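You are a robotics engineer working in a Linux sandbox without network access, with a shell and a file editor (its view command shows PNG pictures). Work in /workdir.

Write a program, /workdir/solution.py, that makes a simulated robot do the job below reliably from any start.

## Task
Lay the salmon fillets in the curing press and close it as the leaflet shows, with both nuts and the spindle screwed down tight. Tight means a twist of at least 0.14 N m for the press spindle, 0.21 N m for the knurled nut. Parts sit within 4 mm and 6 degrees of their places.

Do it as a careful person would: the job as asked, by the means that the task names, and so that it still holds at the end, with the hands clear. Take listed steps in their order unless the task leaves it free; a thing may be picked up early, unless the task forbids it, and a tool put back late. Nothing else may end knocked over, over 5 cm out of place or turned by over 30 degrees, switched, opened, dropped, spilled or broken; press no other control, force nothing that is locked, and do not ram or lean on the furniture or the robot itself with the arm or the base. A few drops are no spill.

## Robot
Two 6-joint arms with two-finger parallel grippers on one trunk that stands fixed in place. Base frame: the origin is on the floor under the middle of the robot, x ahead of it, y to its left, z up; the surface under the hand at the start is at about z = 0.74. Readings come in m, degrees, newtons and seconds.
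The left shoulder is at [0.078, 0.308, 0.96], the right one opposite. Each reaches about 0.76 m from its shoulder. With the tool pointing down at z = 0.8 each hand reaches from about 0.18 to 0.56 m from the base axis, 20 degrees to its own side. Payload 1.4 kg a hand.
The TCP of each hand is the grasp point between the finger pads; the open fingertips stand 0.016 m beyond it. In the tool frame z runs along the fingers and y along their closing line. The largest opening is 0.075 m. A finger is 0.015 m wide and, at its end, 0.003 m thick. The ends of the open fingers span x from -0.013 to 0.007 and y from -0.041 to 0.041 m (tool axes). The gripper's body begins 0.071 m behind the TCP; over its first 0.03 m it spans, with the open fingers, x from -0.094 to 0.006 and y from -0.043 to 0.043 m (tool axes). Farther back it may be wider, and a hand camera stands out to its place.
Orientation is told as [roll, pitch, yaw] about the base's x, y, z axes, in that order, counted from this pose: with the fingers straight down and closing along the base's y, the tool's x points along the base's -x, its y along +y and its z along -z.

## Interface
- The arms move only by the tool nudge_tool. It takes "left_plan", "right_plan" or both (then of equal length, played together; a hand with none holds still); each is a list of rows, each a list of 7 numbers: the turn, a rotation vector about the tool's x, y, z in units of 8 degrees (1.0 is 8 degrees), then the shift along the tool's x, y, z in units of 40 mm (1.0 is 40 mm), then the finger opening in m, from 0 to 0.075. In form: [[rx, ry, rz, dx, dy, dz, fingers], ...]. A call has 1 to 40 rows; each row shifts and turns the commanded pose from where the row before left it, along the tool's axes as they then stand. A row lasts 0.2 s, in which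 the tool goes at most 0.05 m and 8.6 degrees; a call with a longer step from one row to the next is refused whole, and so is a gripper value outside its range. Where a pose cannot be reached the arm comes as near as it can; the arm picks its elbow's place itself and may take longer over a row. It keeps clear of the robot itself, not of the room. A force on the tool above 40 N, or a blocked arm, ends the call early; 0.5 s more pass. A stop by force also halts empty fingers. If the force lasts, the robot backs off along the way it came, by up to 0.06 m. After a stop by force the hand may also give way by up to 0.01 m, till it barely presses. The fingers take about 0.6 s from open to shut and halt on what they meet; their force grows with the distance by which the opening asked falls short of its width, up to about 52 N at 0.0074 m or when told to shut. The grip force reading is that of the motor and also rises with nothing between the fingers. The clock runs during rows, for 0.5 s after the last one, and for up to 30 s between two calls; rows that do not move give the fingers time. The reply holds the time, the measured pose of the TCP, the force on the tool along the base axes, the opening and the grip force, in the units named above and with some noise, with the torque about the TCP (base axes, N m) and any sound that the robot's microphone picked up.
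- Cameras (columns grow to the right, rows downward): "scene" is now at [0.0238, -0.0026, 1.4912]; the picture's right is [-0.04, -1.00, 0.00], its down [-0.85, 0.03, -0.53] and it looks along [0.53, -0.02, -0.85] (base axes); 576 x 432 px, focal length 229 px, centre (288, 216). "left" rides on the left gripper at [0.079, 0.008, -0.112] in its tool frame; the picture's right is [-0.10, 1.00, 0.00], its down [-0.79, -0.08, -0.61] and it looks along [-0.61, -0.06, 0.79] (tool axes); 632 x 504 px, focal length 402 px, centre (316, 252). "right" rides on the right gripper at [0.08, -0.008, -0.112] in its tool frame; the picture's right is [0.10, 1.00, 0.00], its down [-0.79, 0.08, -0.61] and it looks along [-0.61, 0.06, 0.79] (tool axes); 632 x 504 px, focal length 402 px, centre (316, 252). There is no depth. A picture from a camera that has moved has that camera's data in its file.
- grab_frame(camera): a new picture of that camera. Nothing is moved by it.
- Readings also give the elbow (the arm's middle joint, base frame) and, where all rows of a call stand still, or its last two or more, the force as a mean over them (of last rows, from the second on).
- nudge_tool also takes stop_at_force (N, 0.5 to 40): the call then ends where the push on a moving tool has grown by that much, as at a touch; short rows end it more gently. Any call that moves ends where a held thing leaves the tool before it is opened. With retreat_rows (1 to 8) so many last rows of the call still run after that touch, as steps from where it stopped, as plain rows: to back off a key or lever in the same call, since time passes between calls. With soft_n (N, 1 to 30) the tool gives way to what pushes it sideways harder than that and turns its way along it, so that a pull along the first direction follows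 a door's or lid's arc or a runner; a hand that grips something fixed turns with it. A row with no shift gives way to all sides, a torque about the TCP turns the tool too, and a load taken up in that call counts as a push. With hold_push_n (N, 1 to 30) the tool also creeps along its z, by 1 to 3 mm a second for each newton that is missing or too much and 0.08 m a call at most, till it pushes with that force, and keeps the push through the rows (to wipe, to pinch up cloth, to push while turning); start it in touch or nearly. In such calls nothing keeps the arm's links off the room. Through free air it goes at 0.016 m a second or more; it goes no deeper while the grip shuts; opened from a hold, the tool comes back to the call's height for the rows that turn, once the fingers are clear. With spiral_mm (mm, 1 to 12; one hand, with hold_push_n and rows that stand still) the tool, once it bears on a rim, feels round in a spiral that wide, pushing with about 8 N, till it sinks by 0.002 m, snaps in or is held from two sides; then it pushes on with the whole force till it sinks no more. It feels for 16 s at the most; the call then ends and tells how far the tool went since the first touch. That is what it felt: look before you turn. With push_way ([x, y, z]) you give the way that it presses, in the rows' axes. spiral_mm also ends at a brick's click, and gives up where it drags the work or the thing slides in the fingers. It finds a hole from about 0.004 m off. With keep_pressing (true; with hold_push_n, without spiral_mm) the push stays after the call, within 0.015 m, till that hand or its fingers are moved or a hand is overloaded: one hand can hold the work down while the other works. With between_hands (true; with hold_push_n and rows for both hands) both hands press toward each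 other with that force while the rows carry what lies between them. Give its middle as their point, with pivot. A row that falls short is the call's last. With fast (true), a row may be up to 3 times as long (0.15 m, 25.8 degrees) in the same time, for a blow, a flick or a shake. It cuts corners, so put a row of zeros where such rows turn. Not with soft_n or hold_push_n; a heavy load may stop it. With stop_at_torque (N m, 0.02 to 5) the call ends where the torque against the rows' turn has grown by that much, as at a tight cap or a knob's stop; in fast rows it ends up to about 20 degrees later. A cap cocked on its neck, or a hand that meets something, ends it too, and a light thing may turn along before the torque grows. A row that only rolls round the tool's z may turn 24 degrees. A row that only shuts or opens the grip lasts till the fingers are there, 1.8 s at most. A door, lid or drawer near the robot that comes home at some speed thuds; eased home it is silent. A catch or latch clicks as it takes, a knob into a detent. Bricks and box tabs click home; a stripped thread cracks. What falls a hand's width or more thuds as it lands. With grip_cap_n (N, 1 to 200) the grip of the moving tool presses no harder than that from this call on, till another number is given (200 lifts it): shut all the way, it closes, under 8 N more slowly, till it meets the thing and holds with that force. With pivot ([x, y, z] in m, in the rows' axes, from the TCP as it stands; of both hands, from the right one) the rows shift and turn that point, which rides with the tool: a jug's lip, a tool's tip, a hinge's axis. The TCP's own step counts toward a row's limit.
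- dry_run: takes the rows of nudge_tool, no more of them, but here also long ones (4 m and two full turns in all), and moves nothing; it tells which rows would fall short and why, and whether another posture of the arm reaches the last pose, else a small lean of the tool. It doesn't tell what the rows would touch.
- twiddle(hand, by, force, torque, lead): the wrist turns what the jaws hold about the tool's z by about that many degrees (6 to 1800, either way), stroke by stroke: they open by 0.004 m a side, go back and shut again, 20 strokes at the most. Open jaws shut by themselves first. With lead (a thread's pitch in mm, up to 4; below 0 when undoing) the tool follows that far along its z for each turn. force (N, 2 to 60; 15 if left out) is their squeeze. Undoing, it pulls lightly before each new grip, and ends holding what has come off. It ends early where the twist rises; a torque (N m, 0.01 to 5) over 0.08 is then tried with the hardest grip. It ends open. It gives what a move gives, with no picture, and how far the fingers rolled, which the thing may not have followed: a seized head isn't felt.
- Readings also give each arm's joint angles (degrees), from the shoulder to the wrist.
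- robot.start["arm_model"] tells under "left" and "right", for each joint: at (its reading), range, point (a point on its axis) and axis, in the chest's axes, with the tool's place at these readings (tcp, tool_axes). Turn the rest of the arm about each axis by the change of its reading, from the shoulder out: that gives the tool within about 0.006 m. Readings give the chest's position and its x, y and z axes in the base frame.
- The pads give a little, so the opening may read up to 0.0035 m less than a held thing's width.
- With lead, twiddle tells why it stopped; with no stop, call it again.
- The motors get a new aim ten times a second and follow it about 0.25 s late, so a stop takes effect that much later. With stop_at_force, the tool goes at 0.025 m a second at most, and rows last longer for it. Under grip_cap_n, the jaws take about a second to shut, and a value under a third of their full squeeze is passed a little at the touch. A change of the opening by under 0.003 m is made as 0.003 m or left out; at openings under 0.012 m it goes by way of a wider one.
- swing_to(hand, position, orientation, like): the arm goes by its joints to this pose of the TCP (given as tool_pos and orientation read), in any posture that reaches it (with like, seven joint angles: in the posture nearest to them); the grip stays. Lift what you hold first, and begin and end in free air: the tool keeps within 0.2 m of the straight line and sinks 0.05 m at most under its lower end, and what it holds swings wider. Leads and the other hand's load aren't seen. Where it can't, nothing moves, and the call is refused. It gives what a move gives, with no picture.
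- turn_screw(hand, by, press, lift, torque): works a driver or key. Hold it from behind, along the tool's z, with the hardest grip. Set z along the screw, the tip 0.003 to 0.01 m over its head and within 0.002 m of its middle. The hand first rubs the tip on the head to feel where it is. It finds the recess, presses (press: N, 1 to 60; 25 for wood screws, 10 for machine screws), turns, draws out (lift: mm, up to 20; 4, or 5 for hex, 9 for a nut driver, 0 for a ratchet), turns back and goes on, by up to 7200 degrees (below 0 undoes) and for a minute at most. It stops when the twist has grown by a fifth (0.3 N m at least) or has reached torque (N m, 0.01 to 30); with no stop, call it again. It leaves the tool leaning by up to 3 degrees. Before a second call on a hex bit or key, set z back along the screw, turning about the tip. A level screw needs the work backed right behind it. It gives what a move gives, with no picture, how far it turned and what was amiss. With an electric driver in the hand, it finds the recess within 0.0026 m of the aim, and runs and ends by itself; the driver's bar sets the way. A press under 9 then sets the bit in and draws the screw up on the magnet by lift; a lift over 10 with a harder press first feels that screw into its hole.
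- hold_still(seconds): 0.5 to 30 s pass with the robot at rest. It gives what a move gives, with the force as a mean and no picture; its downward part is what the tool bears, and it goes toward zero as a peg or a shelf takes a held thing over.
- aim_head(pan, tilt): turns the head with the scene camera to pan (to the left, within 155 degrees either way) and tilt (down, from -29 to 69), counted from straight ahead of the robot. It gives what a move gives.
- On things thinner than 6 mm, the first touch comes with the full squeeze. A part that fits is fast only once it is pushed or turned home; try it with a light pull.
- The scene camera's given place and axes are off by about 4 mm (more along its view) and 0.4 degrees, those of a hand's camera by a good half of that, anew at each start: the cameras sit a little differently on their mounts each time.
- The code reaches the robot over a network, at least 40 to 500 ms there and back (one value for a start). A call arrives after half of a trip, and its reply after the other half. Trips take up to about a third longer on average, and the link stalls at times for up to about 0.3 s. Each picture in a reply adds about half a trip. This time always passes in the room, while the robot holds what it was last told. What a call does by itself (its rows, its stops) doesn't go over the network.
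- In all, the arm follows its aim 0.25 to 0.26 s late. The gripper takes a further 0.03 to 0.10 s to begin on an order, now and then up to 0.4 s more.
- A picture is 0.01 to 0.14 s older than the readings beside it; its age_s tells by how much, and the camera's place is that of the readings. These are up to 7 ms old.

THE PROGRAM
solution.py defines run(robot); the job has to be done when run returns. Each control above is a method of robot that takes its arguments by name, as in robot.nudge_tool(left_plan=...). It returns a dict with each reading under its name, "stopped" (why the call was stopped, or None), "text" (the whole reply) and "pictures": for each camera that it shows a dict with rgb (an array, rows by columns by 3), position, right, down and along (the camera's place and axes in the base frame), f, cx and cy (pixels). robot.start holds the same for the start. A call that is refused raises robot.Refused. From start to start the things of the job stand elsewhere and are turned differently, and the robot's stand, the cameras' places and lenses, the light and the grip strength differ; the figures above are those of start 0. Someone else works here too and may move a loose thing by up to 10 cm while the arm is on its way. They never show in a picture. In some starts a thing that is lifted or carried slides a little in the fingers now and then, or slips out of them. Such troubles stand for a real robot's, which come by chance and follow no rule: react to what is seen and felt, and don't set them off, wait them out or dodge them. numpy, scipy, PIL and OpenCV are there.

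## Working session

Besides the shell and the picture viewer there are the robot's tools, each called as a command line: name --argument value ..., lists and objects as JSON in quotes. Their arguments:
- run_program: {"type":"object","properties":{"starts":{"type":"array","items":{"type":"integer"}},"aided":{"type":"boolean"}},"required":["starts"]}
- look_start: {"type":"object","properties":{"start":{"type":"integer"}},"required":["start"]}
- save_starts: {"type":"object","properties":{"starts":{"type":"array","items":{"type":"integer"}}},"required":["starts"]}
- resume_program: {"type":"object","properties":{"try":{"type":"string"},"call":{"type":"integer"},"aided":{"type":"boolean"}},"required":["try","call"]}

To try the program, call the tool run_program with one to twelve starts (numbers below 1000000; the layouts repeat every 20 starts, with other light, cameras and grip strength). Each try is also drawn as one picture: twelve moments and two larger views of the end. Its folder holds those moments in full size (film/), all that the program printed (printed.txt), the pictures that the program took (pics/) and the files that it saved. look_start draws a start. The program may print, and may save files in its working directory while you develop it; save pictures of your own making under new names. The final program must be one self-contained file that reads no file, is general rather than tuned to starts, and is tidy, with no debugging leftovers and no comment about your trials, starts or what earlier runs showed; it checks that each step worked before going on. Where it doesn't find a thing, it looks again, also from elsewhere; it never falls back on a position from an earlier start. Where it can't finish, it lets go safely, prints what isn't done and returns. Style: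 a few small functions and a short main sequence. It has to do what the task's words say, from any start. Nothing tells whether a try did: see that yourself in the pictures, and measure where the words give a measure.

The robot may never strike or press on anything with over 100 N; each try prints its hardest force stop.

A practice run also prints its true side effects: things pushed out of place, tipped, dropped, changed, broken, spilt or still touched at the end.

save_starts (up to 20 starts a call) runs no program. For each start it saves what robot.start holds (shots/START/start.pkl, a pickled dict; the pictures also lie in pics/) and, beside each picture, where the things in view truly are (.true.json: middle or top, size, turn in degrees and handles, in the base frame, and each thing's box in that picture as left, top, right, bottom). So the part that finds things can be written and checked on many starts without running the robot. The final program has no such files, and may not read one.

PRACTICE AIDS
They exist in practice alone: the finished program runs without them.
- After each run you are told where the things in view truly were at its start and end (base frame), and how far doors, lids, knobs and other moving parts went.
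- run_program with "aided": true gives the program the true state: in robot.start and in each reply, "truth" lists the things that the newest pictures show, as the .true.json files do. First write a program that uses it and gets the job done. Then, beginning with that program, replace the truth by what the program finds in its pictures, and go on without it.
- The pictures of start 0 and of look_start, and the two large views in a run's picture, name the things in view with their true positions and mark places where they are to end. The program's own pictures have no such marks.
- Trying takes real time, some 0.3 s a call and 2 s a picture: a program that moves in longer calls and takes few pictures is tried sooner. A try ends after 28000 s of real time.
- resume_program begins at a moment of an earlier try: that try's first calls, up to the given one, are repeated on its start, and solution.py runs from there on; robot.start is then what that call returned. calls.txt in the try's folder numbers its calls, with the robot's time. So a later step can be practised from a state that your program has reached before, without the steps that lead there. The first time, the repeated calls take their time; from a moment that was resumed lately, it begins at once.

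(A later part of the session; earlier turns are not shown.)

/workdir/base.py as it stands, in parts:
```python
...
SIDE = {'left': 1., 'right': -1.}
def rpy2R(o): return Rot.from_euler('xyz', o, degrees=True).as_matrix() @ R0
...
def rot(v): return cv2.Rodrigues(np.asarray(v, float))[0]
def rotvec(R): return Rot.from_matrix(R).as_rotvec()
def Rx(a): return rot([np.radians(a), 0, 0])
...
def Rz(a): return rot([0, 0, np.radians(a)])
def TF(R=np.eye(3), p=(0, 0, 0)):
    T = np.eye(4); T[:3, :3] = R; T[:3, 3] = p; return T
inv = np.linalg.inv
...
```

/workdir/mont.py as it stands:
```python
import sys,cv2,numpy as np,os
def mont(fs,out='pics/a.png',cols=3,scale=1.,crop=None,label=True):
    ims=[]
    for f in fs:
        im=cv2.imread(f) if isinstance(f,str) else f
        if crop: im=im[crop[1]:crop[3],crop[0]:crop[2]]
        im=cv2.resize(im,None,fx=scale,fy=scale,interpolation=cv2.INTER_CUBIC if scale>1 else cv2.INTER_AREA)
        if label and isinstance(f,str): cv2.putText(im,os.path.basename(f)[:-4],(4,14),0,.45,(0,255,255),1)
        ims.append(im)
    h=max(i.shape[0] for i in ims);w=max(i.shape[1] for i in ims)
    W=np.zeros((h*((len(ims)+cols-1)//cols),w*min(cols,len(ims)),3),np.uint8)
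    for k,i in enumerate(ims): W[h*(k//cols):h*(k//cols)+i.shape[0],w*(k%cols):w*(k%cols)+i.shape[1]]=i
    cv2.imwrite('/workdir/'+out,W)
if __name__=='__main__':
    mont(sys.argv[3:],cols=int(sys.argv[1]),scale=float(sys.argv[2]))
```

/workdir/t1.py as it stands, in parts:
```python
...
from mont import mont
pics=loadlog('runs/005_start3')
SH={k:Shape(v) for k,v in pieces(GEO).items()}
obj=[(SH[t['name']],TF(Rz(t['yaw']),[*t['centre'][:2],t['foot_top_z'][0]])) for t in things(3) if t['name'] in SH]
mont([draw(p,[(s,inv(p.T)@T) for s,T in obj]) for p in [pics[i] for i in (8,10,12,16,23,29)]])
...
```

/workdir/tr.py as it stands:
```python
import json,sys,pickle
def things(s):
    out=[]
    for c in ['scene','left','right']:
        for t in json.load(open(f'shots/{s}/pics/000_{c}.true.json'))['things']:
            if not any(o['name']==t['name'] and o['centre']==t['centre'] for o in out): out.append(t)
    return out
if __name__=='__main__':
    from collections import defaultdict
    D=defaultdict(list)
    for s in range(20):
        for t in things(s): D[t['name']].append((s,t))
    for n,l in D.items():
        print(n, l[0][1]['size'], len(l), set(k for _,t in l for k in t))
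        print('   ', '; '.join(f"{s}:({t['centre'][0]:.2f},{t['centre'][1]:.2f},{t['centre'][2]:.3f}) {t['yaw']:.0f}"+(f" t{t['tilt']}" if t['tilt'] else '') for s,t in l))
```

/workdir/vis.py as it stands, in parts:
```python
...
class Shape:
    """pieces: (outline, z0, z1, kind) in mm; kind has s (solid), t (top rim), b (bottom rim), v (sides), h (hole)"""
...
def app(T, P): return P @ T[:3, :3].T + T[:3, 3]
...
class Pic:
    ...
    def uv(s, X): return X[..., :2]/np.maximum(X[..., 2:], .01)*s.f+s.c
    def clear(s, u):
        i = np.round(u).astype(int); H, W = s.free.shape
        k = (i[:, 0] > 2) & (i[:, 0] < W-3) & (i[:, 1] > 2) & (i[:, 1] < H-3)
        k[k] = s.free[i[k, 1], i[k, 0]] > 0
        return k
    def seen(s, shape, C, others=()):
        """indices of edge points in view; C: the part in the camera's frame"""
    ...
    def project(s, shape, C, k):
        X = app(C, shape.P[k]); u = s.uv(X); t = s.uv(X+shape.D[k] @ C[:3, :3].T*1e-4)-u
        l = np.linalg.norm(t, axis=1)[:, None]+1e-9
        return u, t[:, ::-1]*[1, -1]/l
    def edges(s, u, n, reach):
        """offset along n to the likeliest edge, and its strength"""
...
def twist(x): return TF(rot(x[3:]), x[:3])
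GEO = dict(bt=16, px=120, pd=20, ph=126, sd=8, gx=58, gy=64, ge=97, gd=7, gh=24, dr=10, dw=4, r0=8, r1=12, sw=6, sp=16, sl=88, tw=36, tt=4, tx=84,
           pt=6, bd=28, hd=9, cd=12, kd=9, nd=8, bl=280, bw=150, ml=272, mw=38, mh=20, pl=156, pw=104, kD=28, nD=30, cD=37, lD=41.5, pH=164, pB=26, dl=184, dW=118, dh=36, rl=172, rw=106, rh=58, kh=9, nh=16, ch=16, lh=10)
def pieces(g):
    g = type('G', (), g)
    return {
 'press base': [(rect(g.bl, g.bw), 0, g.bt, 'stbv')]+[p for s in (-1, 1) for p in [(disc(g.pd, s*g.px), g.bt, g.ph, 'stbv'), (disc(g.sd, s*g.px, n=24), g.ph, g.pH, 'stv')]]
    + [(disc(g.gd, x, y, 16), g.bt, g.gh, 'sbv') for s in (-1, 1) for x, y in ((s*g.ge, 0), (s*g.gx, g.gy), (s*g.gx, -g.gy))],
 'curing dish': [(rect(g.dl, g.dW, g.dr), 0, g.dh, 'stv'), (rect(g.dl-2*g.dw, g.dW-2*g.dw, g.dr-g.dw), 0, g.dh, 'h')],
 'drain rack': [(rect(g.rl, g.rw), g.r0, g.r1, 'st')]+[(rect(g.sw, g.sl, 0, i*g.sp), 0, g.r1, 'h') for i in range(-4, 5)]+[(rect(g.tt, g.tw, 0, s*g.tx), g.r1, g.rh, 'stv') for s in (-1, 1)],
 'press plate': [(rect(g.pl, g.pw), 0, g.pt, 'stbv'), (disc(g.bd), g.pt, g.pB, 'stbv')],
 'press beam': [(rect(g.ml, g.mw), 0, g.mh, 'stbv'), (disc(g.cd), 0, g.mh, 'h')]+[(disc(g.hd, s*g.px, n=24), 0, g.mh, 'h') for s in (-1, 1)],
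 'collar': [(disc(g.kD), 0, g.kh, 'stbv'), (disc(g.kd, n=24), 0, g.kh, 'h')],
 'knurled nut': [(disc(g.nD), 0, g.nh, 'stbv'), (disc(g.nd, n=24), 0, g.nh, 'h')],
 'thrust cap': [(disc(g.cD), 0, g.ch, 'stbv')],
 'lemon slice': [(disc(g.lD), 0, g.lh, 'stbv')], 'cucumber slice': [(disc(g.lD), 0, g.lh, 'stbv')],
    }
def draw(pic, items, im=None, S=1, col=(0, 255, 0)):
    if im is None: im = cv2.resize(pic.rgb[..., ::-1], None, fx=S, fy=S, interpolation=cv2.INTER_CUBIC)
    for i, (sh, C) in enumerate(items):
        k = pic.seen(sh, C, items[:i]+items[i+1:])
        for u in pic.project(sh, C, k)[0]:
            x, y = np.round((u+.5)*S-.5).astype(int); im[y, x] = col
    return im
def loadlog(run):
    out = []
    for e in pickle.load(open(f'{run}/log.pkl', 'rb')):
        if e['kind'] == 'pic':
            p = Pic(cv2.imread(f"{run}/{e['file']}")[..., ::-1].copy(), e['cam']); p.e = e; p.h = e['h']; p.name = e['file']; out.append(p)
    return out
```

View /workdir/pics/a.png

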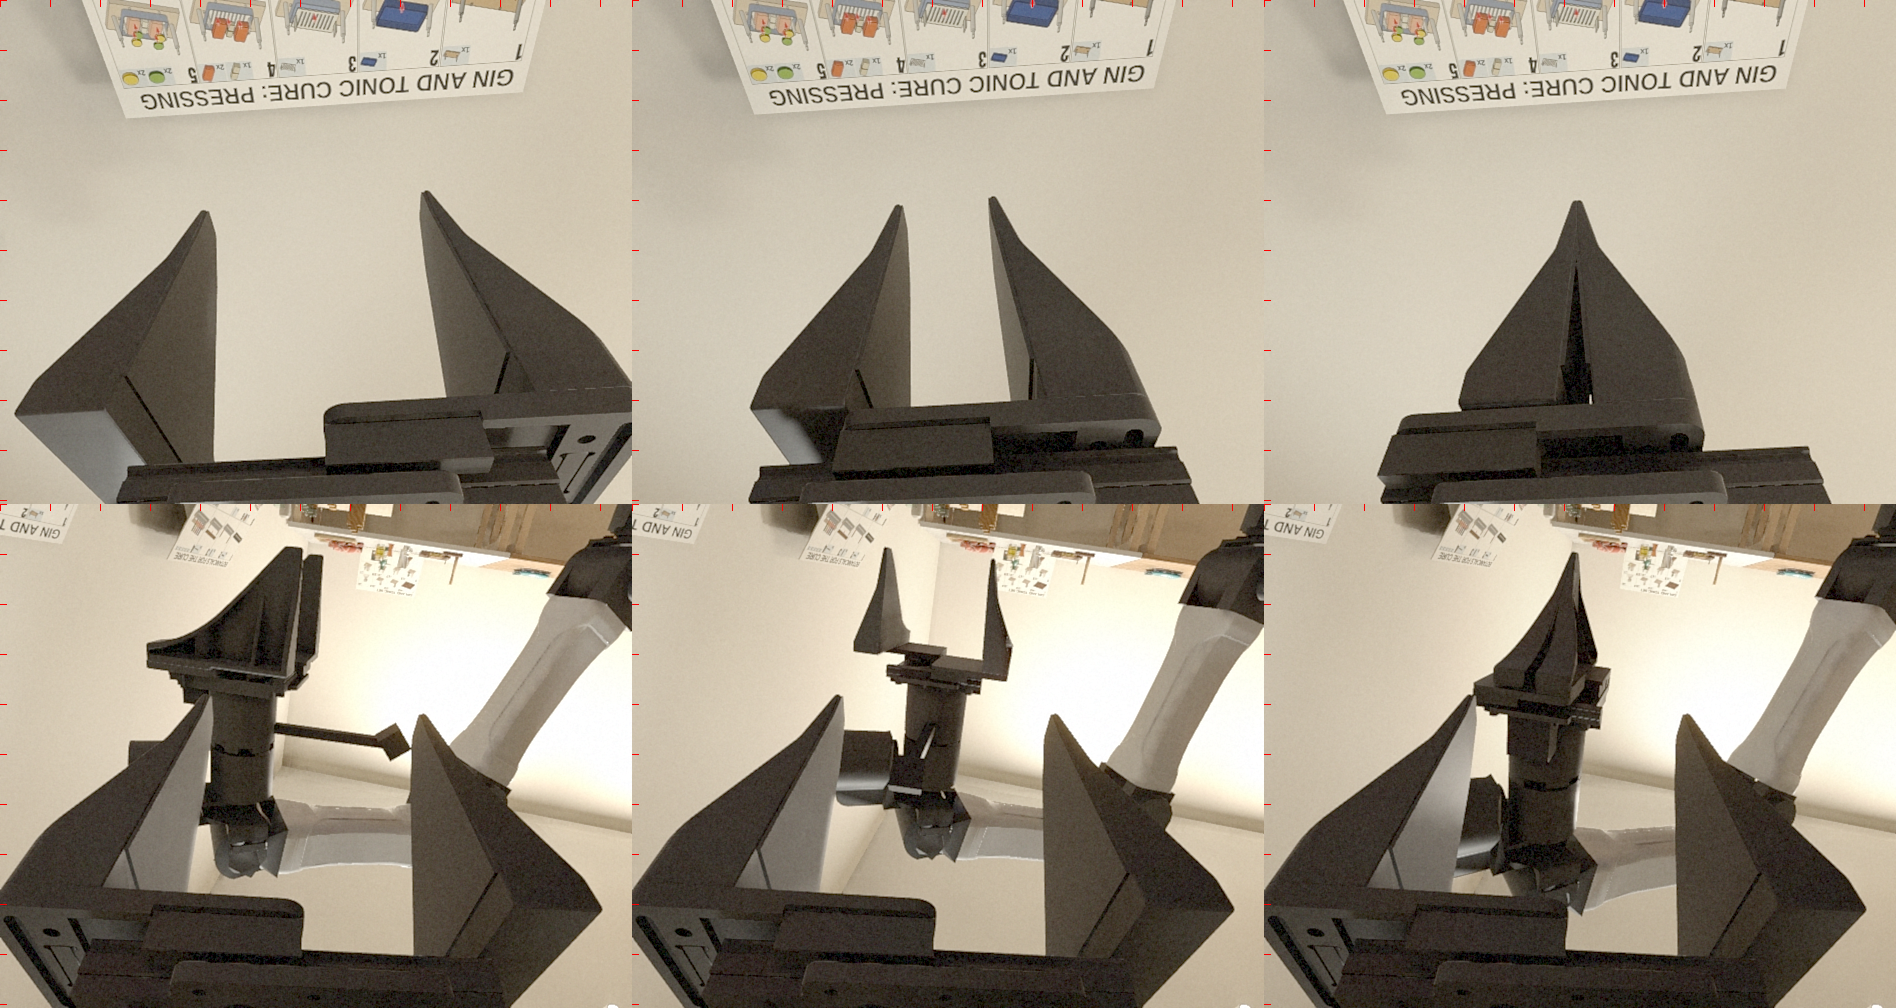

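```bash
cd /workdir; cat > t3.py <<'E'
from vis import *
from scipy.optimize import least_squares
M={}
for h in SIDE:
    A=[]
    for s in range(20):
        d=pickle.load(open(f'shots/{s}/start.pkl','rb')); c=d['pictures'][h]
        m=d['arm_model'][h]
        T=TF(rpy2R(d[h+'_orientation']),d[h+'_tool_pos']); X=inv(T)@Pic(c['rgb'],c).T; A.append(np.r_[X[:3,3],rotvec(X[:3,:3])])
    print(h,np.mean(A,0).round(5),np.std(A,0).round(5)); M[h]=twist(np.mean(A,0))
pickle.dump(M,open('mount.pkl','wb'))
Z=np.array([16,12,6,-2,-10,-25,-45,-62,-70])
x0=np.r_[np.interp(-Z,[-16,0,70],[3,5,6]),np.interp(-Z,[-16,0,30,70],[-5,-17,-37,-90]),np.interp(-Z,[-16,0,70],[0,0,5]),np.interp(-Z,[-16,0,30,70],[2,5,17,30]),16]
data=[]
for r,run in enumerate(('runs/006_start3','runs/006_start23')):
  for p in loadlog(run):
    if 'fing' not in p.name or p.e['last'][p.h+'_width']<.02: continue
    g=p.rgb.astype(float).mean(2); bg=np.median(g[150:180,250:400]); thr=(bg+25)/2
    w=p.e['last'][p.h+'_width']; rows=[]
    for v in range(180,385,3):
        e=[i+(thr-g[v,i])/(g[v,i+1]-g[v,i]) for i in np.flatnonzero((g[v,1:]<thr)!=(g[v,:-1]<thr))]
        if len(e)==4: rows.append([v,*e])
    tips=[]
    for k in (1,3):
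        u=int(round((rows[0][k]+rows[0][k+1])/2)); sub=g[150:260,u-25:u+25]; col=sub.min(1); i=np.argmax(col<thr); tips.append(150+i-1+(thr-col[i-1])/(col[i]-col[i-1]))
    data.append((r*2+(p.h=='right'),p.h,w,np.array(rows),tips,p))
    print(run,p.h,w,len(rows),np.round(tips,1))
n=len(Z)
def res(x):
    xf,xb,yi,yo=x[:4*n].reshape(4,n); z=Z.astype(float); out=[]
    for k,h,w,rows,tips,p in data:
        C=inv(M[h]@twist(x[4*n+1+6*k:][:6]*[.001,.001,.001,.001,.001,.001]))
        for f,s in enumerate((-1,1)):
            us=[];top=[]
            for X,Y in ((xf,yo),(xb,yi),(xf,yi)):
                u=p.uv(app(C,np.c_[X,s*(Y+w*500),z]/1000)); us.append(np.interp(rows[:,0],u[:,1],u[:,0])); top.append(u[0,1])
            us=np.array(us); out+=[us.min(0)-rows[:,1+2*f],us.max(0)-rows[:,2+2*f],[3*(top[0]-tips[f])]]
    out+=[x[4*n+1:]/np.tile([2,2,2,3,3,3],4)*2,(x-X0)[:4*n+1]/8,[yi[0]*3,yi[1]*3,yi[2]*3]]
    for a in (xf,yi): out.append(np.diff(np.diff(a)/np.diff(Z))*30)
    return np.concatenate(out)
X0=np.r_[x0,np.zeros(24)]
r=least_squares(res,X0,loss='soft_l1'); print(np.median(abs(r.fun)),np.std(r.fun))
print(np.c_[Z,r.x[:4*n].reshape(4,n).T].round(1)); print(r.x[4*n+1:].reshape(4,6).round(1))
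E
python3 t3.py
```

```text
left [ 0.08    0.0089 -0.1116 -0.4961 -0.5473  1.6017] [0.0001 0.0001 0.0001 0.0011 0.0011 0.0011]
right [ 0.0798 -0.0078 -0.1115 -0.5331 -0.4835  1.4154] [0.0002 0.0001 0.0002 0.0009 0.0012 0.0009]
runs/006_start3 left 0.0751 58 [209.6 189.8]
runs/006_start3 left 0.0599 59 [207.7 191.7]
runs/006_start3 left 0.0451 60 [205.8 193.7]
runs/006_start3 left 0.03 61 [203.9 195.7]
runs/006_start3 right 0.0751 59 [189.6 209.1]
runs/006_start3 right 0.0599 59 [191.5 207.3]
runs/006_start3 right 0.0451 60 [193.5 205.7]
runs/006_start3 right 0.03 61 [195.4 203.8]
runs/006_start23 left 0.0749 59 [206.7 188.2]
runs/006_start23 left 0.0601 60 [205.  190.1]
runs/006_start23 left 0.0449 61 [203.3 191.9]
runs/006_start23 left 0.03 61 [201.5 193.6]
runs/006_start23 right 0.0749 47 [175.4 195.5]
runs/006_start23 right 0.0601 64 [177.3 193.5]
runs/006_start23 right 0.0449 65 [179.4 191.6]
runs/006_start23 right 0.03 65 [181.4 189.7]
0.28192490568794426 2.3822668160657474
[[ 16.    5.2  58.3   1.1   3.2]
 [ 12.    7.3  -2.1   0.7   3.4]
 [  6.    8.9  -5.4   0.2   3.2]
 [ -2.    8.2 -13.1   0.2   5.3]
 [-10.    7.4 -19.9   0.5   6.9]
 [-25.    9.2 -33.1   1.4  10.2]
 [-45.    7.9 -51.2   2.4  20.2]
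 [-62.   11.4 -79.4   3.3  23. ]
 [-70.    5.7 -90.    3.7  25.5]]
[[-0.3  0.8 -2.   0.6 -3.8  2.6]
 [ 0.6  1.4 -5.5  2.7  0.1 -3.7]
 [ 1.5  2.  -6.8 -0.7 -4.9  0.7]
 [ 1.6  4.4  0.1 -5.9  2.5 -0.5]]
```

```bash
cd /workdir; python3 - <<'E'
s=open('t3.py').read()
s=s.replace("(x-X0)[:4*n+1]/8,","(x-X0)[:4*n+1]/4,[(xb[0]+4)*10,(xb[1]+7)*3],").replace("*30)","*300)").replace("yi[0]*3,yi[1]*3,yi[2]*3","yi[0]*30,yi[1]*30,yi[2]*30").replace("if len(e)==4:","if len(e)==4 and e[1]-e[0]>2 and e[3]-e[2]>2:").replace("    print(run,p.h,w,len(rows),np.round(tips,1))\n","").replace("print(h,np.mean","(h,np.mean")
s+='''
F=r.x[:4*n].reshape(4,n); pickle.dump((Z,F),open('finger.pkl','wb'))
class Lines(Shape):
    def __init__(s,w):
        P=[];D=[]
        xf,xb,yi,yo=F
        for sg in (-1,1):
            A=np.c_[xf,sg*(yo+w*500),Z][:-1]; B=np.c_[xb,sg*(yi+w*500),Z][1:-2]
            for L in (A,B,np.array([A[0],[xf[0],sg*(w*500+yi[0]),16]])):
                for a,b in zip(L/1000,L[1:]/1000):
                    k=max(4,int(np.linalg.norm(b-a)/.001))
                    for t in (np.arange(k)+.5)/k: P.append(a+(b-a)*t); D.append((b-a)/np.linalg.norm(b-a))
        s.P=np.array(P); s.D=np.array(D)
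from mont import mont
X=[];ims=[]
for st in range(20):
    d=pickle.load(open(f'shots/{st}/start.pkl','rb'))
    for h in SIDE:
        p=Pic(d['pictures'][h]['rgb'],d['pictures'][h]); L=Lines(d[h+'_width']); k=np.arange(len(L.P))
        dark=cv2.GaussianBlur(p.img.mean(2),(0,0),1)
        u,nn=p.project(L,inv(M[h]),k)
        best=max(((np.minimum(abs(ndi.map_coordinates(dark,(u+[a,b]+2*nn).T[::-1],order=1,mode='nearest')-ndi.map_coordinates(dark,(u+[a,b]-2*nn).T[::-1],order=1,mode='nearest')),.8).sum(),a,b) for a in range(-22,23,2) for b in range(-22,23,2)))
        x=np.zeros(6); x[:2]=-np.array(best[1:])/402*.11
        for reach in (10,6,4,3,2):
            u,nn=p.project(L,inv(M[h]@twist(x)),k); dd,g=p.edges(u,nn,reach); tgt=u+nn*dd[:,None]; wgt=np.minimum(g/.15,1)*p.clear(u)
            x=least_squares(lambda x:np.r_[((p.project(L,inv(M[h]@twist(x)),k)[0]-tgt)*nn).sum(1)*wgt,x/[.002,.002,.002,.004,.004,.004]],x,loss='cauchy',x_scale=.001).x
        X.append(np.r_[(M[h]@twist(x))[:3,3]-M[h][:3,3],x[3:]]*1000)
        im=p.rgb[...,::-1].copy()
        for a in p.project(L,inv(M[h]@twist(x)),k)[0]:
            if 0<a[0]<631: im[int(round(a[1])),int(round(a[0]))]=(0,255,0)
        ims.append(im[150:420])
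X=np.array(X); print(X[::2].mean(0),X[1::2].mean(0),X.std(0)); mont(ims[:6],cols=2,scale=1.3)
'''
open('t3.py','w').write(s)
E
python3 t3.py
```

```text
0.31218224577486353 2.482583309395799
[[ 16.    4.8  -3.9  -0.4   1.4]
 [ 12.    4.3 -13.6  -0.2   2.7]
 [  6.    3.6 -20.4   0.1   4.5]
 [ -2.    2.7 -27.6   0.5   6.4]
 [-10.    2.5 -34.7   1.    8.7]
 [-25.    2.2 -48.4   1.9  15.5]
 [-45.    1.7 -58.7   3.   24.3]
 [-62.    1.4 -79.4   4.   24.8]
 [-70.    1.2 -90.    4.5  30. ]]
[[ 0.3 -0.7 10.2 -0.5 -4.8  0.2]
 [ 0.1 -0.2  6.6  0.9  0.3 -1.3]
 [ 2.3  0.6  5.3 -0.8 -7.5 -2.2]
 [ 0.8  3.4 12.1 -2.2  4.4  1.1]]
[-4.3894  0.4818  3.6801  3.3832 -9.7617 -0.014 ] [-4.3399 -1.5445  4.2907  1.464   7.9657 -1.6883] [1.3961 1.6496 2.2823 2.4462 9.6792 2.0613]
```

View /workdir/pics/a.png

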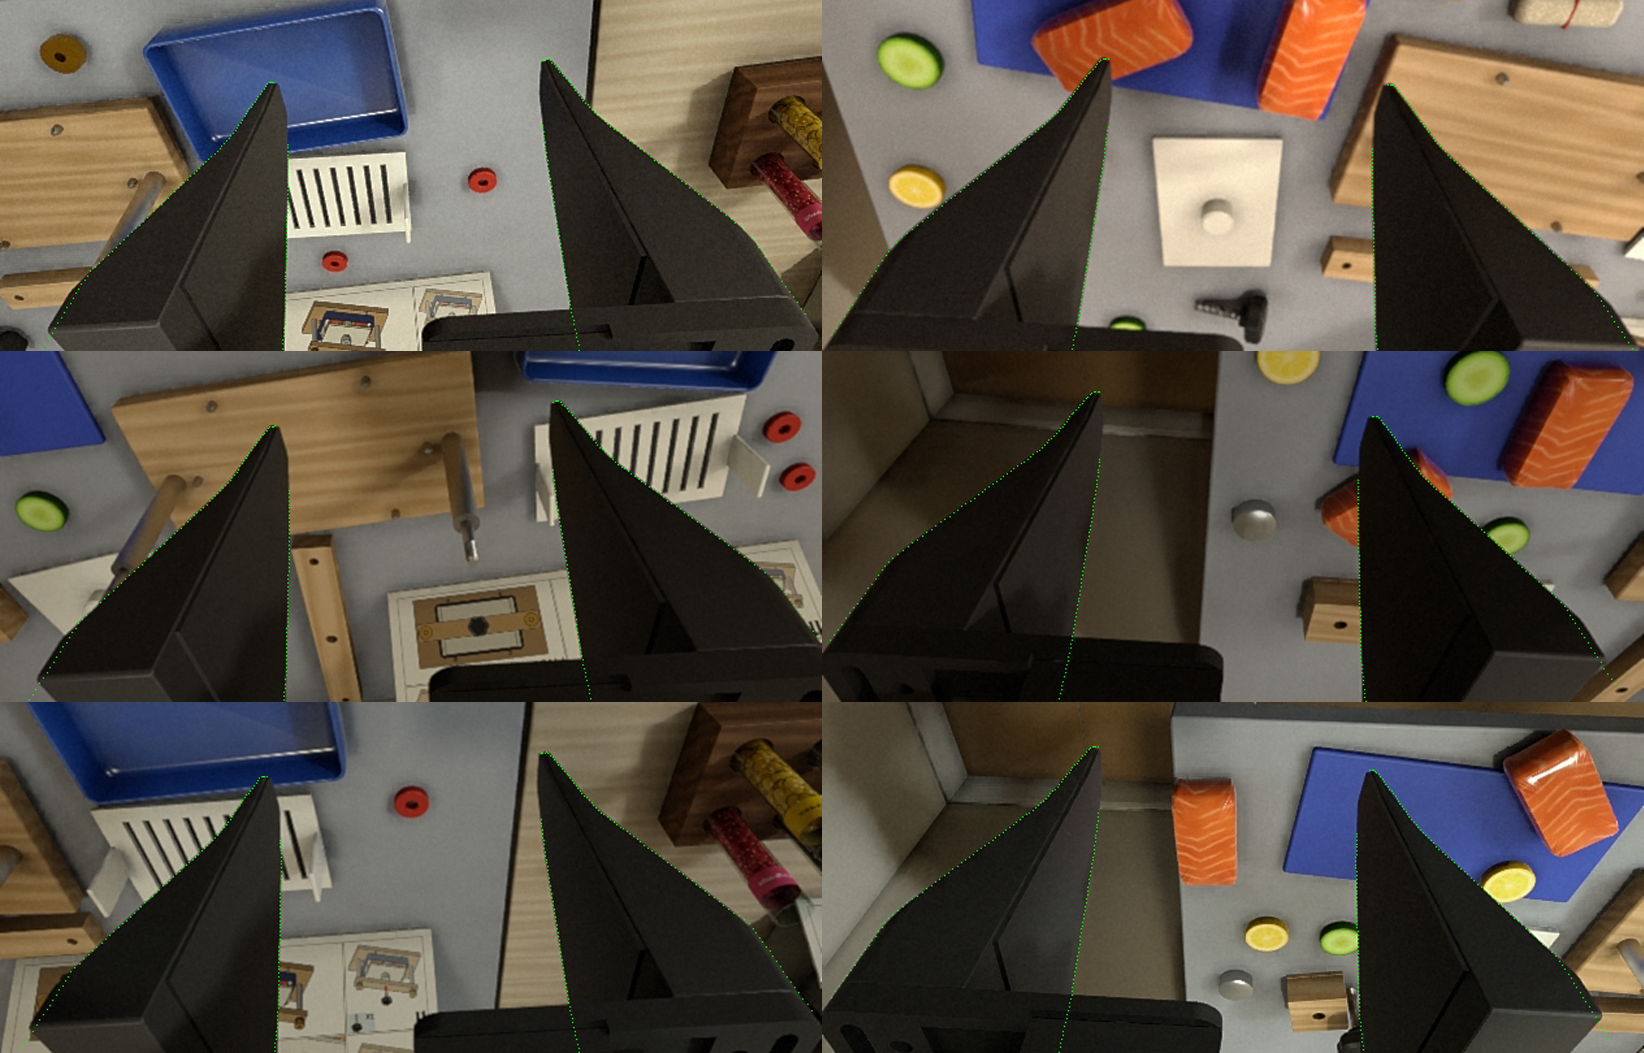

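```bash
cd /workdir; cat > t4.py <<'E'
from vis import *
from scipy.optimize import least_squares
M=pickle.load(open('mount.pkl','rb'))
Z=np.array([16,12,6,0,-8,-20,-32,-44,-56])*1.
ZB=np.array([12,6,-4,-20,-36,-48])*1.
def model(th,w):
    xf0,xf1,yi0,yi1=th[:4]; yo=th[4:4+len(Z)]; xb=th[4+len(Z):]
    xf=xf0+xf1*(16-Z)/80; yi=lambda z: yi0+yi1*np.maximum(0,0-z)/60
    P=[];D=[]
    for sg in (-1,1):
        A=np.c_[xf,sg*(yo+w*500),Z]; B=np.c_[xb,sg*(yi(ZB)+w*500),ZB]
        for L,k in ((A,8),(B,6),(np.array([A[0],[xf[0],sg*(w*500+yi0),16]]),6)):
            t=((np.arange(k)+.5)/k)[None,:,None]; d=np.diff(L,axis=0)
            P.append((L[:-1,None]+d[:,None]*t).reshape(-1,3)/1000); D.append(np.repeat(d/np.linalg.norm(d,axis=1)[:,None],k,0))
    s=Shape.__new__(Shape); s.P=np.vstack(P); s.D=np.vstack(D); return s
th0=np.r_[3,3,0,3,np.interp(-Z,[-16,0,20,44,56],[2,5,12,22,24]),np.interp(-ZB,[-12,-6,4,20,48],[-7,-12,-20,-35,-58])]
obs=[]
for st in range(20):
    d=pickle.load(open(f'shots/{st}/start.pkl','rb'))
    for h in SIDE: obs.append([len(obs),h,d[h+'_width'],Pic(d['pictures'][h]['rgb'],d['pictures'][h])])
for p in loadlog('runs/006_start3')+loadlog('runs/006_start23'):
    if 'fing' in p.name and p.e['last'][p.h+'_width']>.025: obs.append([40+(len(obs)-40)//4,p.h,p.e['last'][p.h+'_width'],p])
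X=np.zeros((44,6)); th=th0.copy(); SG=np.array([.002]*3+[.004]*3)
for k,h,w,p in obs:
    if w<.07: continue
    L=model(th,w); u,nn=p.project(L,inv(M[h]),slice(None)); dark=cv2.GaussianBlur(p.img.mean(2),(0,0),1)
    best=max(((np.minimum(abs(ndi.map_coordinates(dark,(u+[a,b]+2*nn).T[::-1],order=1,mode='nearest')-ndi.map_coordinates(dark,(u+[a,b]-2*nn).T[::-1],order=1,mode='nearest')),.8).sum(),a,b) for a in range(-22,23,2) for b in range(-22,23,2)))
    X[k,:2]=-np.array(best[1:])/402*.11
nt=len(th)
for reach in (12,10,8,6,6,4,4,3,3,2,2):
    H=np.zeros((nt+264,nt+264)); b=np.zeros(nt+264); rs=[]
    for k,h,w,p in obs:
        f=lambda th,x: p.project(model(th,w),inv(M[h]@twist(x)),slice(None))
        u,nn=f(th,X[k]); d,g=p.edges(u,nn,reach); wg=np.minimum(g/.15,1)*p.clear(u)/(1+(d/(.25*reach))**2)*(u[:,1]<375)*.3
        J=np.array([((f(th+e*.01,X[k])[0]-u)*nn).sum(1)/.01 for e in np.eye(nt)]+[((f(th,X[k]+e*1e-5)[0]-u)*nn).sum(1)/1e-5 for e in np.eye(6)]).T
        i=np.r_[np.arange(nt),nt+6*k+np.arange(6)]; H[np.ix_(i,i)]+=J.T@(J*wg[:,None]); b[i]+=J.T@(wg*d); rs.append(d[wg>.01])
    pr=np.r_[np.ones(nt)/5**2,np.tile(1/SG**2,44)]; dx=np.linalg.solve(H+np.diag(pr),b-pr*np.r_[th-th0,X.ravel()]); th+=dx[:nt]; X+=dx[nt:].reshape(-1,6)
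print(np.median(abs(np.concatenate(rs))),th.round(2))
for i,h in enumerate(SIDE):
    A=np.array([np.r_[M[h][:3,:3]@x[:3],x[3:]] for x in X[i::2]])*1000; print(h,A.mean(0).round(1),A.std(0).round(1))
print(X[40:]*1000); pickle.dump((th,X),open('finger.pkl','wb'))
E
python3 t4.py
```

```text
0.15274114906787872 [  6.67   0.45   0.15   3.89   2.75   3.54   4.54   5.64   6.85  11.19  16.27  21.24  25.76  -7.64 -13.43 -21.84 -36.32 -51.28 -58.  ]
left [ 0.2 -0.7  0.4  0.4 -0.9 -0.6] [1.5 1.2 2.1 1.7 1.  1.3]
right [-0.1 -0.1  0.9 -0.1 -0.2 -0.3] [1.6 1.4 2.1 1.8 1.  1.4]
[[-0.5933 -1.6325  4.4509  0.9176 -0.8245  1.53  ]
 [ 0.7863 -1.2641  1.1566  2.1745 -1.628  -1.4465]
 [ 1.0192 -0.3002 -0.217   2.5821 -0.8375 -0.1122]
 [ 1.8675  2.054   6.5507 -4.6093 -0.0756  1.3498]]
```

```bash
cd /workdir; cat >> vis.py <<'E'
MOUNT = {'left': twist(np.array([.08, .0089, -.1116, -.4961, -.5473, 1.6017])), 'right': twist(np.array([.0798, -.0078, -.1115, -.5331, -.4835, 1.4154]))}
FZ = np.array([16, 12, 6, 0, -8, -20, -32, -44, -56, -71.])
FO = np.array([2.75, 3.5, 4.5, 5.6, 6.9, 11.2, 16.3, 21.2, 25.8, 30])
FB = np.array([-3, -7.6, -13.4, -18.5, -25.5, -36.3, -47.5, -58, -72, -92])
FI = .15+np.maximum(0, -FZ)*.065
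def finger(w, s):
    return np.array([np.c_[x+0*FZ, s*(y+w*500), FZ] for x, y in ((6.8, FO), (6.8, FI), (FB, FI), (FB, FI+(FO-FI)*.3))]).transpose(1, 0, 2)/1000
def set_mask(p, M, w, margin=3):
    m = np.ones(p.rgb.shape[:2], np.uint8); C = inv(M)
    for s in (-1, 1):
        u = p.uv(app(C, finger(w, s)))
        for a, b in zip(u, u[1:]): cv2.fillConvexPoly(m, cv2.convexHull(np.round(np.vstack([a, b])).astype(np.int32)), 0)
    u = p.uv(app(C, np.array([[.006, -.1, -.0625], [.006, .1, -.0625]]))); cv2.fillConvexPoly(m, np.round([u[0], u[1], u[1]+[0, 300], u[0]+[0, 300]]).astype(np.int32), 0)
    p.free = cv2.erode(m, np.ones((2*margin+1,)*2, np.uint8))
class FingerLines:
    def __init__(s, w):
        P = []; D = []; t = ((np.arange(8)+.5)/8)[None, :, None]
        for sg in (-1, 1):
            F = finger(w, sg)
            for L in (F[:-1, 0], F[1:-2, 2], F[0, :2]):
                d = np.diff(L, axis=0); P.append((L[:-1, None]+d[:, None]*t).reshape(-1, 3)); D.append(np.repeat(d/np.linalg.norm(d, axis=1)[:, None], 8, 0))
        s.P = np.vstack(P); s.D = np.vstack(D)
def grad_maps(p):
    gx, gy = (cv2.Sobel(p.img, cv2.CV_32F, *o, scale=.125) for o in ((1, 0), (0, 1)))
    a, b, c = (gx*gx).mean(2), (gx*gy).mean(2), (gy*gy).mean(2)
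    m = np.sqrt(a+c)+1e-6; k = m/(m+.03)/(a+c+1e-9)*p.free
    return np.dstack([(a-c)*k, 2*b*k]).astype(np.float32)
def slide(G, u, n, R, blur=1.2):
    """the shift in the picture at which the outline lies best on edges"""
    G = np.pad(cv2.GaussianBlur(G, (0, 0), blur), ((R, R), (R, R), (0, 0))); S = 0
    for (x, y), (a, b) in zip(np.round(u).astype(int), n): S = S+G[y:y+2*R+1, x:x+2*R+1] @ np.array([a*a-b*b, 2*a*b], np.float32)
    j = np.unravel_index(S.argmax(), S.shape)
    return np.array(j[::-1])-R, S.max()/len(u)
def jac(p, X, n):
    """d(offset along n)/d(shift, turn) of points X in the camera's frame"""
    g = p.f/X[:, 2:]*np.c_[n, -(n*X[:, :2]).sum(1)/X[:, 2]]
    return np.c_[g, np.cross(X, g)]
def fit_mount(p, h, w):
    L = FingerLines(w); x = np.zeros(6); u, n = p.project(L, inv(MOUNT[h]), slice(None)); k = np.flatnonzero(p.clear(u))
    x[:2] = -slide(grad_maps(p), u[k], n[k], 22, 2.5)[0]/402*.11
    pr = 1/np.array([.002]*3+[.002]*3)**2
    for reach in (10, 8, 6, 4, 3, 2):
        C = inv(MOUNT[h] @ twist(x)); u, n = p.project(L, C, slice(None)); d, g = p.edges(u, n, reach)
        wg = np.minimum(g/.15, 1)*p.clear(u)/(1+(d/(.25*reach))**2)*(u[:, 1] < 375)*.3; J = -jac(p, app(C, L.P), n)
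        x += np.linalg.solve(J.T @ (J*wg[:, None])+np.diag(pr), J.T @ (wg*d)-pr*x)
    return MOUNT[h] @ twist(x)
E
cat > t5.py <<'E'
from vis import *
from tr import things
from mont import mont
import sys
sets=[]
mounts={}
for run,st in (('runs/006_start3',3),('runs/006_start23',23)):
    P=loadlog(run)
    for h in SIDE: mounts[st,h]=fit_mount([p for p in P if p.h==h][0],h,.075)
    for p in P:
        if 'cal' in p.name: p.st=st; sets.append(p)
for p in loadlog('runs/005_start3')[8:30]: p.st=3; p.name='a'+p.name; sets.append(p)
TH=[t for t in things(3) if t['name'] in pieces(GEO)]+[dict(name='knurled nut',centre=c,yaw=0,foot_top_z=[.74]) for c in ([.346,.072],[.368,-.062])]
names=[t['name'] for t in TH]
O0=np.array([[*t['centre'][:2],np.radians(t['yaw'])] for t in TH]); O=O0.copy()
def OT(i): return TF(rot([0,0,O[i,2]]),[*O[i,:2],TH[i]['foot_top_z'][0]])
G=dict(GEO); keys=list(G); g0=np.array([G[k] for k in keys],float)
known='bl bw ml mw mh pl pw kD nD cD lD pH pB dl dW dh rl rw rh kh nh ch lh'.split()
SH={k:Shape(v) for k,v in pieces(G).items()}; CN={k:s.counts for k,s in SH.items()}
def items(p): return [(SH[n],inv(p.W)@OT(i)) for i,n in enumerate(names)]
def thin(u):
    return np.unique(np.round(u/2.5).astype(int)@[1,1000],return_index=True)[1]
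def collect(p):
    it=items(p); out=[]
    for i,(sh,C) in enumerate(it):
        k=p.seen(sh,C,it[:i]+it[i+1:])
        if len(k): out.append((i,k[thin(p.project(sh,C,k)[0])]))
    return out
for p in sets:
    set_mask(p,mounts[p.st,p.h],.075); p.tool=p.T@inv(MOUNT[p.h]); p.W0=p.tool@mounts[p.st,p.h]; Gm=grad_maps(p); best=None
    for ry in (-2,0,2):
      for rx in (0,2.5,5):
        piv=inv(mounts[p.st,p.h])[:3,3]
        p.W=p.W0@TF(p=piv)@TF(Rx(-rx)@Rz(ry))@TF(p=-piv); it=items(p)
        un=[p.project(*it[i],k) for i,k in collect(p)]; u=np.vstack([a for a,b in un]); n=np.vstack([b for a,b in un])
        d,sc=slide(Gm,u[::2],n[::2],24,2)
        if best is None or sc>best[0]: best=(sc,p.W@TF(rot([d[1]/402,-d[0]/402,0])))
    p.W=best[1]
ng=len(keys); no=3*len(TH)
for it_,reach in enumerate((10,8,6,6,5,5,4,4,3,3,3,2,2)):
    free=it_>=3
    if free:
        dSH={}
        for k in keys:
            G2=dict(G); G2[k]+=.01; p2=pieces(G2); p1=pieces(G)
            for n in SH:
                if any(not np.array_equal(a[0],b[0]) or a[1:3]!=b[1:3] for a,b in zip(p1[n],p2[n])): dSH[n,k]=(Shape(p2[n],CN[n]).P-SH[n].P)/.01
    N=ng+no+6*len(sets); H=np.zeros((N,N)); b=np.zeros(N)
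    for pi,p in enumerate(sets):
        it=items(p); p.r=[]
        if it_ in (0,2,4,7,10): p.ks=collect(p)
        for i,k in p.ks:
            sh,C=it[i]; u,n=p.project(sh,C,k); d,g=p.edges(u,n,reach); w=np.minimum(g/.08,1)**2/(1+(d/(.3*reach))**2)**2*.3*p.clear(u)
            J=jac(p,app(C,sh.P[k]),n); gl=J[:,:3]@C[:3,:3]; gw=J[:,:3]@p.W[:3,:3].T
            cols=[-J]; idx=list(ng+no+6*pi+np.arange(6))
            if free:
                cols+=[gw[:,:2],np.cross(sh.P[k],gl)[:,2:]]; idx+=list(ng+3*i+np.arange(3))
                for j,kk in enumerate(keys):
                    if (names[i],kk) in dSH: cols.append((dSH[names[i],kk][k]*gl).sum(1)[:,None]); idx.append(j)
            J=np.hstack(cols); H[np.ix_(idx,idx)]+=J.T@(J*w[:,None]); b[idx]+=J.T@(w*d); p.r+=list(d[g>.04])
    pr=np.r_[[1/.1**2 if k in known else 1/3**2 for k in keys],np.tile([1/.0003**2,1/.0003**2,1/.005**2],len(TH)),np.tile([1/.01**2]*3+[1/.05**2]*3,len(sets))]
    x=np.r_[[G[k] for k in keys]-g0,(O-O0).ravel(),np.zeros(6*len(sets))]
    dx=np.linalg.solve(H+np.diag(pr),b-pr*x)
    for j,k in enumerate(keys): G[k]+=dx[j]
    O+=dx[ng:ng+no].reshape(-1,3)
    for pi,p in enumerate(sets): p.W=p.W@twist(dx[ng+no+6*pi:][:6])
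    SH={k:Shape(v,CN[k]) for k,v in pieces(G).items()}
print({k:round(float(v),1) for k,v in G.items()})
print(np.round([np.mean(np.abs(p.r)<.7) for p in sets],2))
out=[]
for p in sets: out.append(dict(st=p.st,h=p.h,name=p.name,tool=p.tool,true=p.W@inv(mounts[p.st,p.h]),W=p.W,q=np.mean(np.abs(p.r)<.7),last=p.e['last'],cmd=p.e['cmd'][p.h]))
pickle.dump((out,G,O,names),open('calib.pkl','wb'))
mont([draw(p,items(p),S=2)[:500] for p in [sets[88+i] for i in (0,2,8,15)]],cols=1,scale=.8)
E
time python3 t5.py
```

```text
{'bt': 22.2, 'px': 118.2, 'pd': 17.6, 'ph': 128.0, 'sd': 7.3, 'gx': 60.1, 'gy': 64.7, 'ge': 97.6, 'gd': 6.2, 'gh': 24.0, 'dr': 11.7, 'dw': 2.3, 'r0': 8.0, 'r1': 8.6, 'sw': 4.3, 'sp': 16.0, 'sl': 78.6, 'tw': 31.8, 'tt': 3.0, 'tx': 84.1, 'pt': 6.5, 'bd': 26.9, 'hd': 7.9, 'cd': 11.4, 'kd': 8.1, 'nd': 7.7, 'bl': 280.0, 'bw': 149.8, 'ml': 272.0, 'mw': 38.0, 'mh': 19.2, 'pl': 156.0, 'pw': 103.9, 'kD': 27.8, 'nD': 29.9, 'cD': 37.0, 'lD': 41.4, 'pH': 164.0, 'pB': 26.0, 'dl': 183.8, 'dW': 117.7, 'dh': 35.7, 'rl': 172.2, 'rw': 106.3, 'rh': 58.1, 'kh': 8.7, 'nh': 16.0, 'ch': 16.0, 'lh': 9.8}
[0.79 0.79 0.89 0.8  0.82 0.82 0.75 0.73 0.76 0.8  0.76 0.71 0.86 0.67 0.71 0.72 0.87 0.82 0.8  0.86 0.74 0.79 0.82 0.78 0.63 0.8  0.78 0.84 0.78 0.46 0.8
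 0.74 0.71 0.58 0.79 0.75 0.83 0.79 0.76 0.62 0.77 0.54 0.84 0.85 0.77 0.77 0.81 0.73 0.72 0.71 0.67 0.71 0.7  0.7  0.73 0.58 0.77 0.65 0.71 0.71 0.79 0.76
 0.71 0.78 0.69 0.71 0.84 0.72 0.47 0.86 0.84 0.86 0.8  0.47 0.85 0.77 0.63 0.64 0.81 0.79 0.84 0.81 0.82 0.49 0.78 0.53 0.85 0.86 0.85 0.75 0.88 0.72 0.72
 0.79 0.81 0.85 0.76 0.64 0.79 0.78 0.68 0.36 0.8  0.79 0.66 0.79 0.83 0.62 0.82 0.86]
real	0m44.875s
user	0m44.440s
sys	0m0.580s
```

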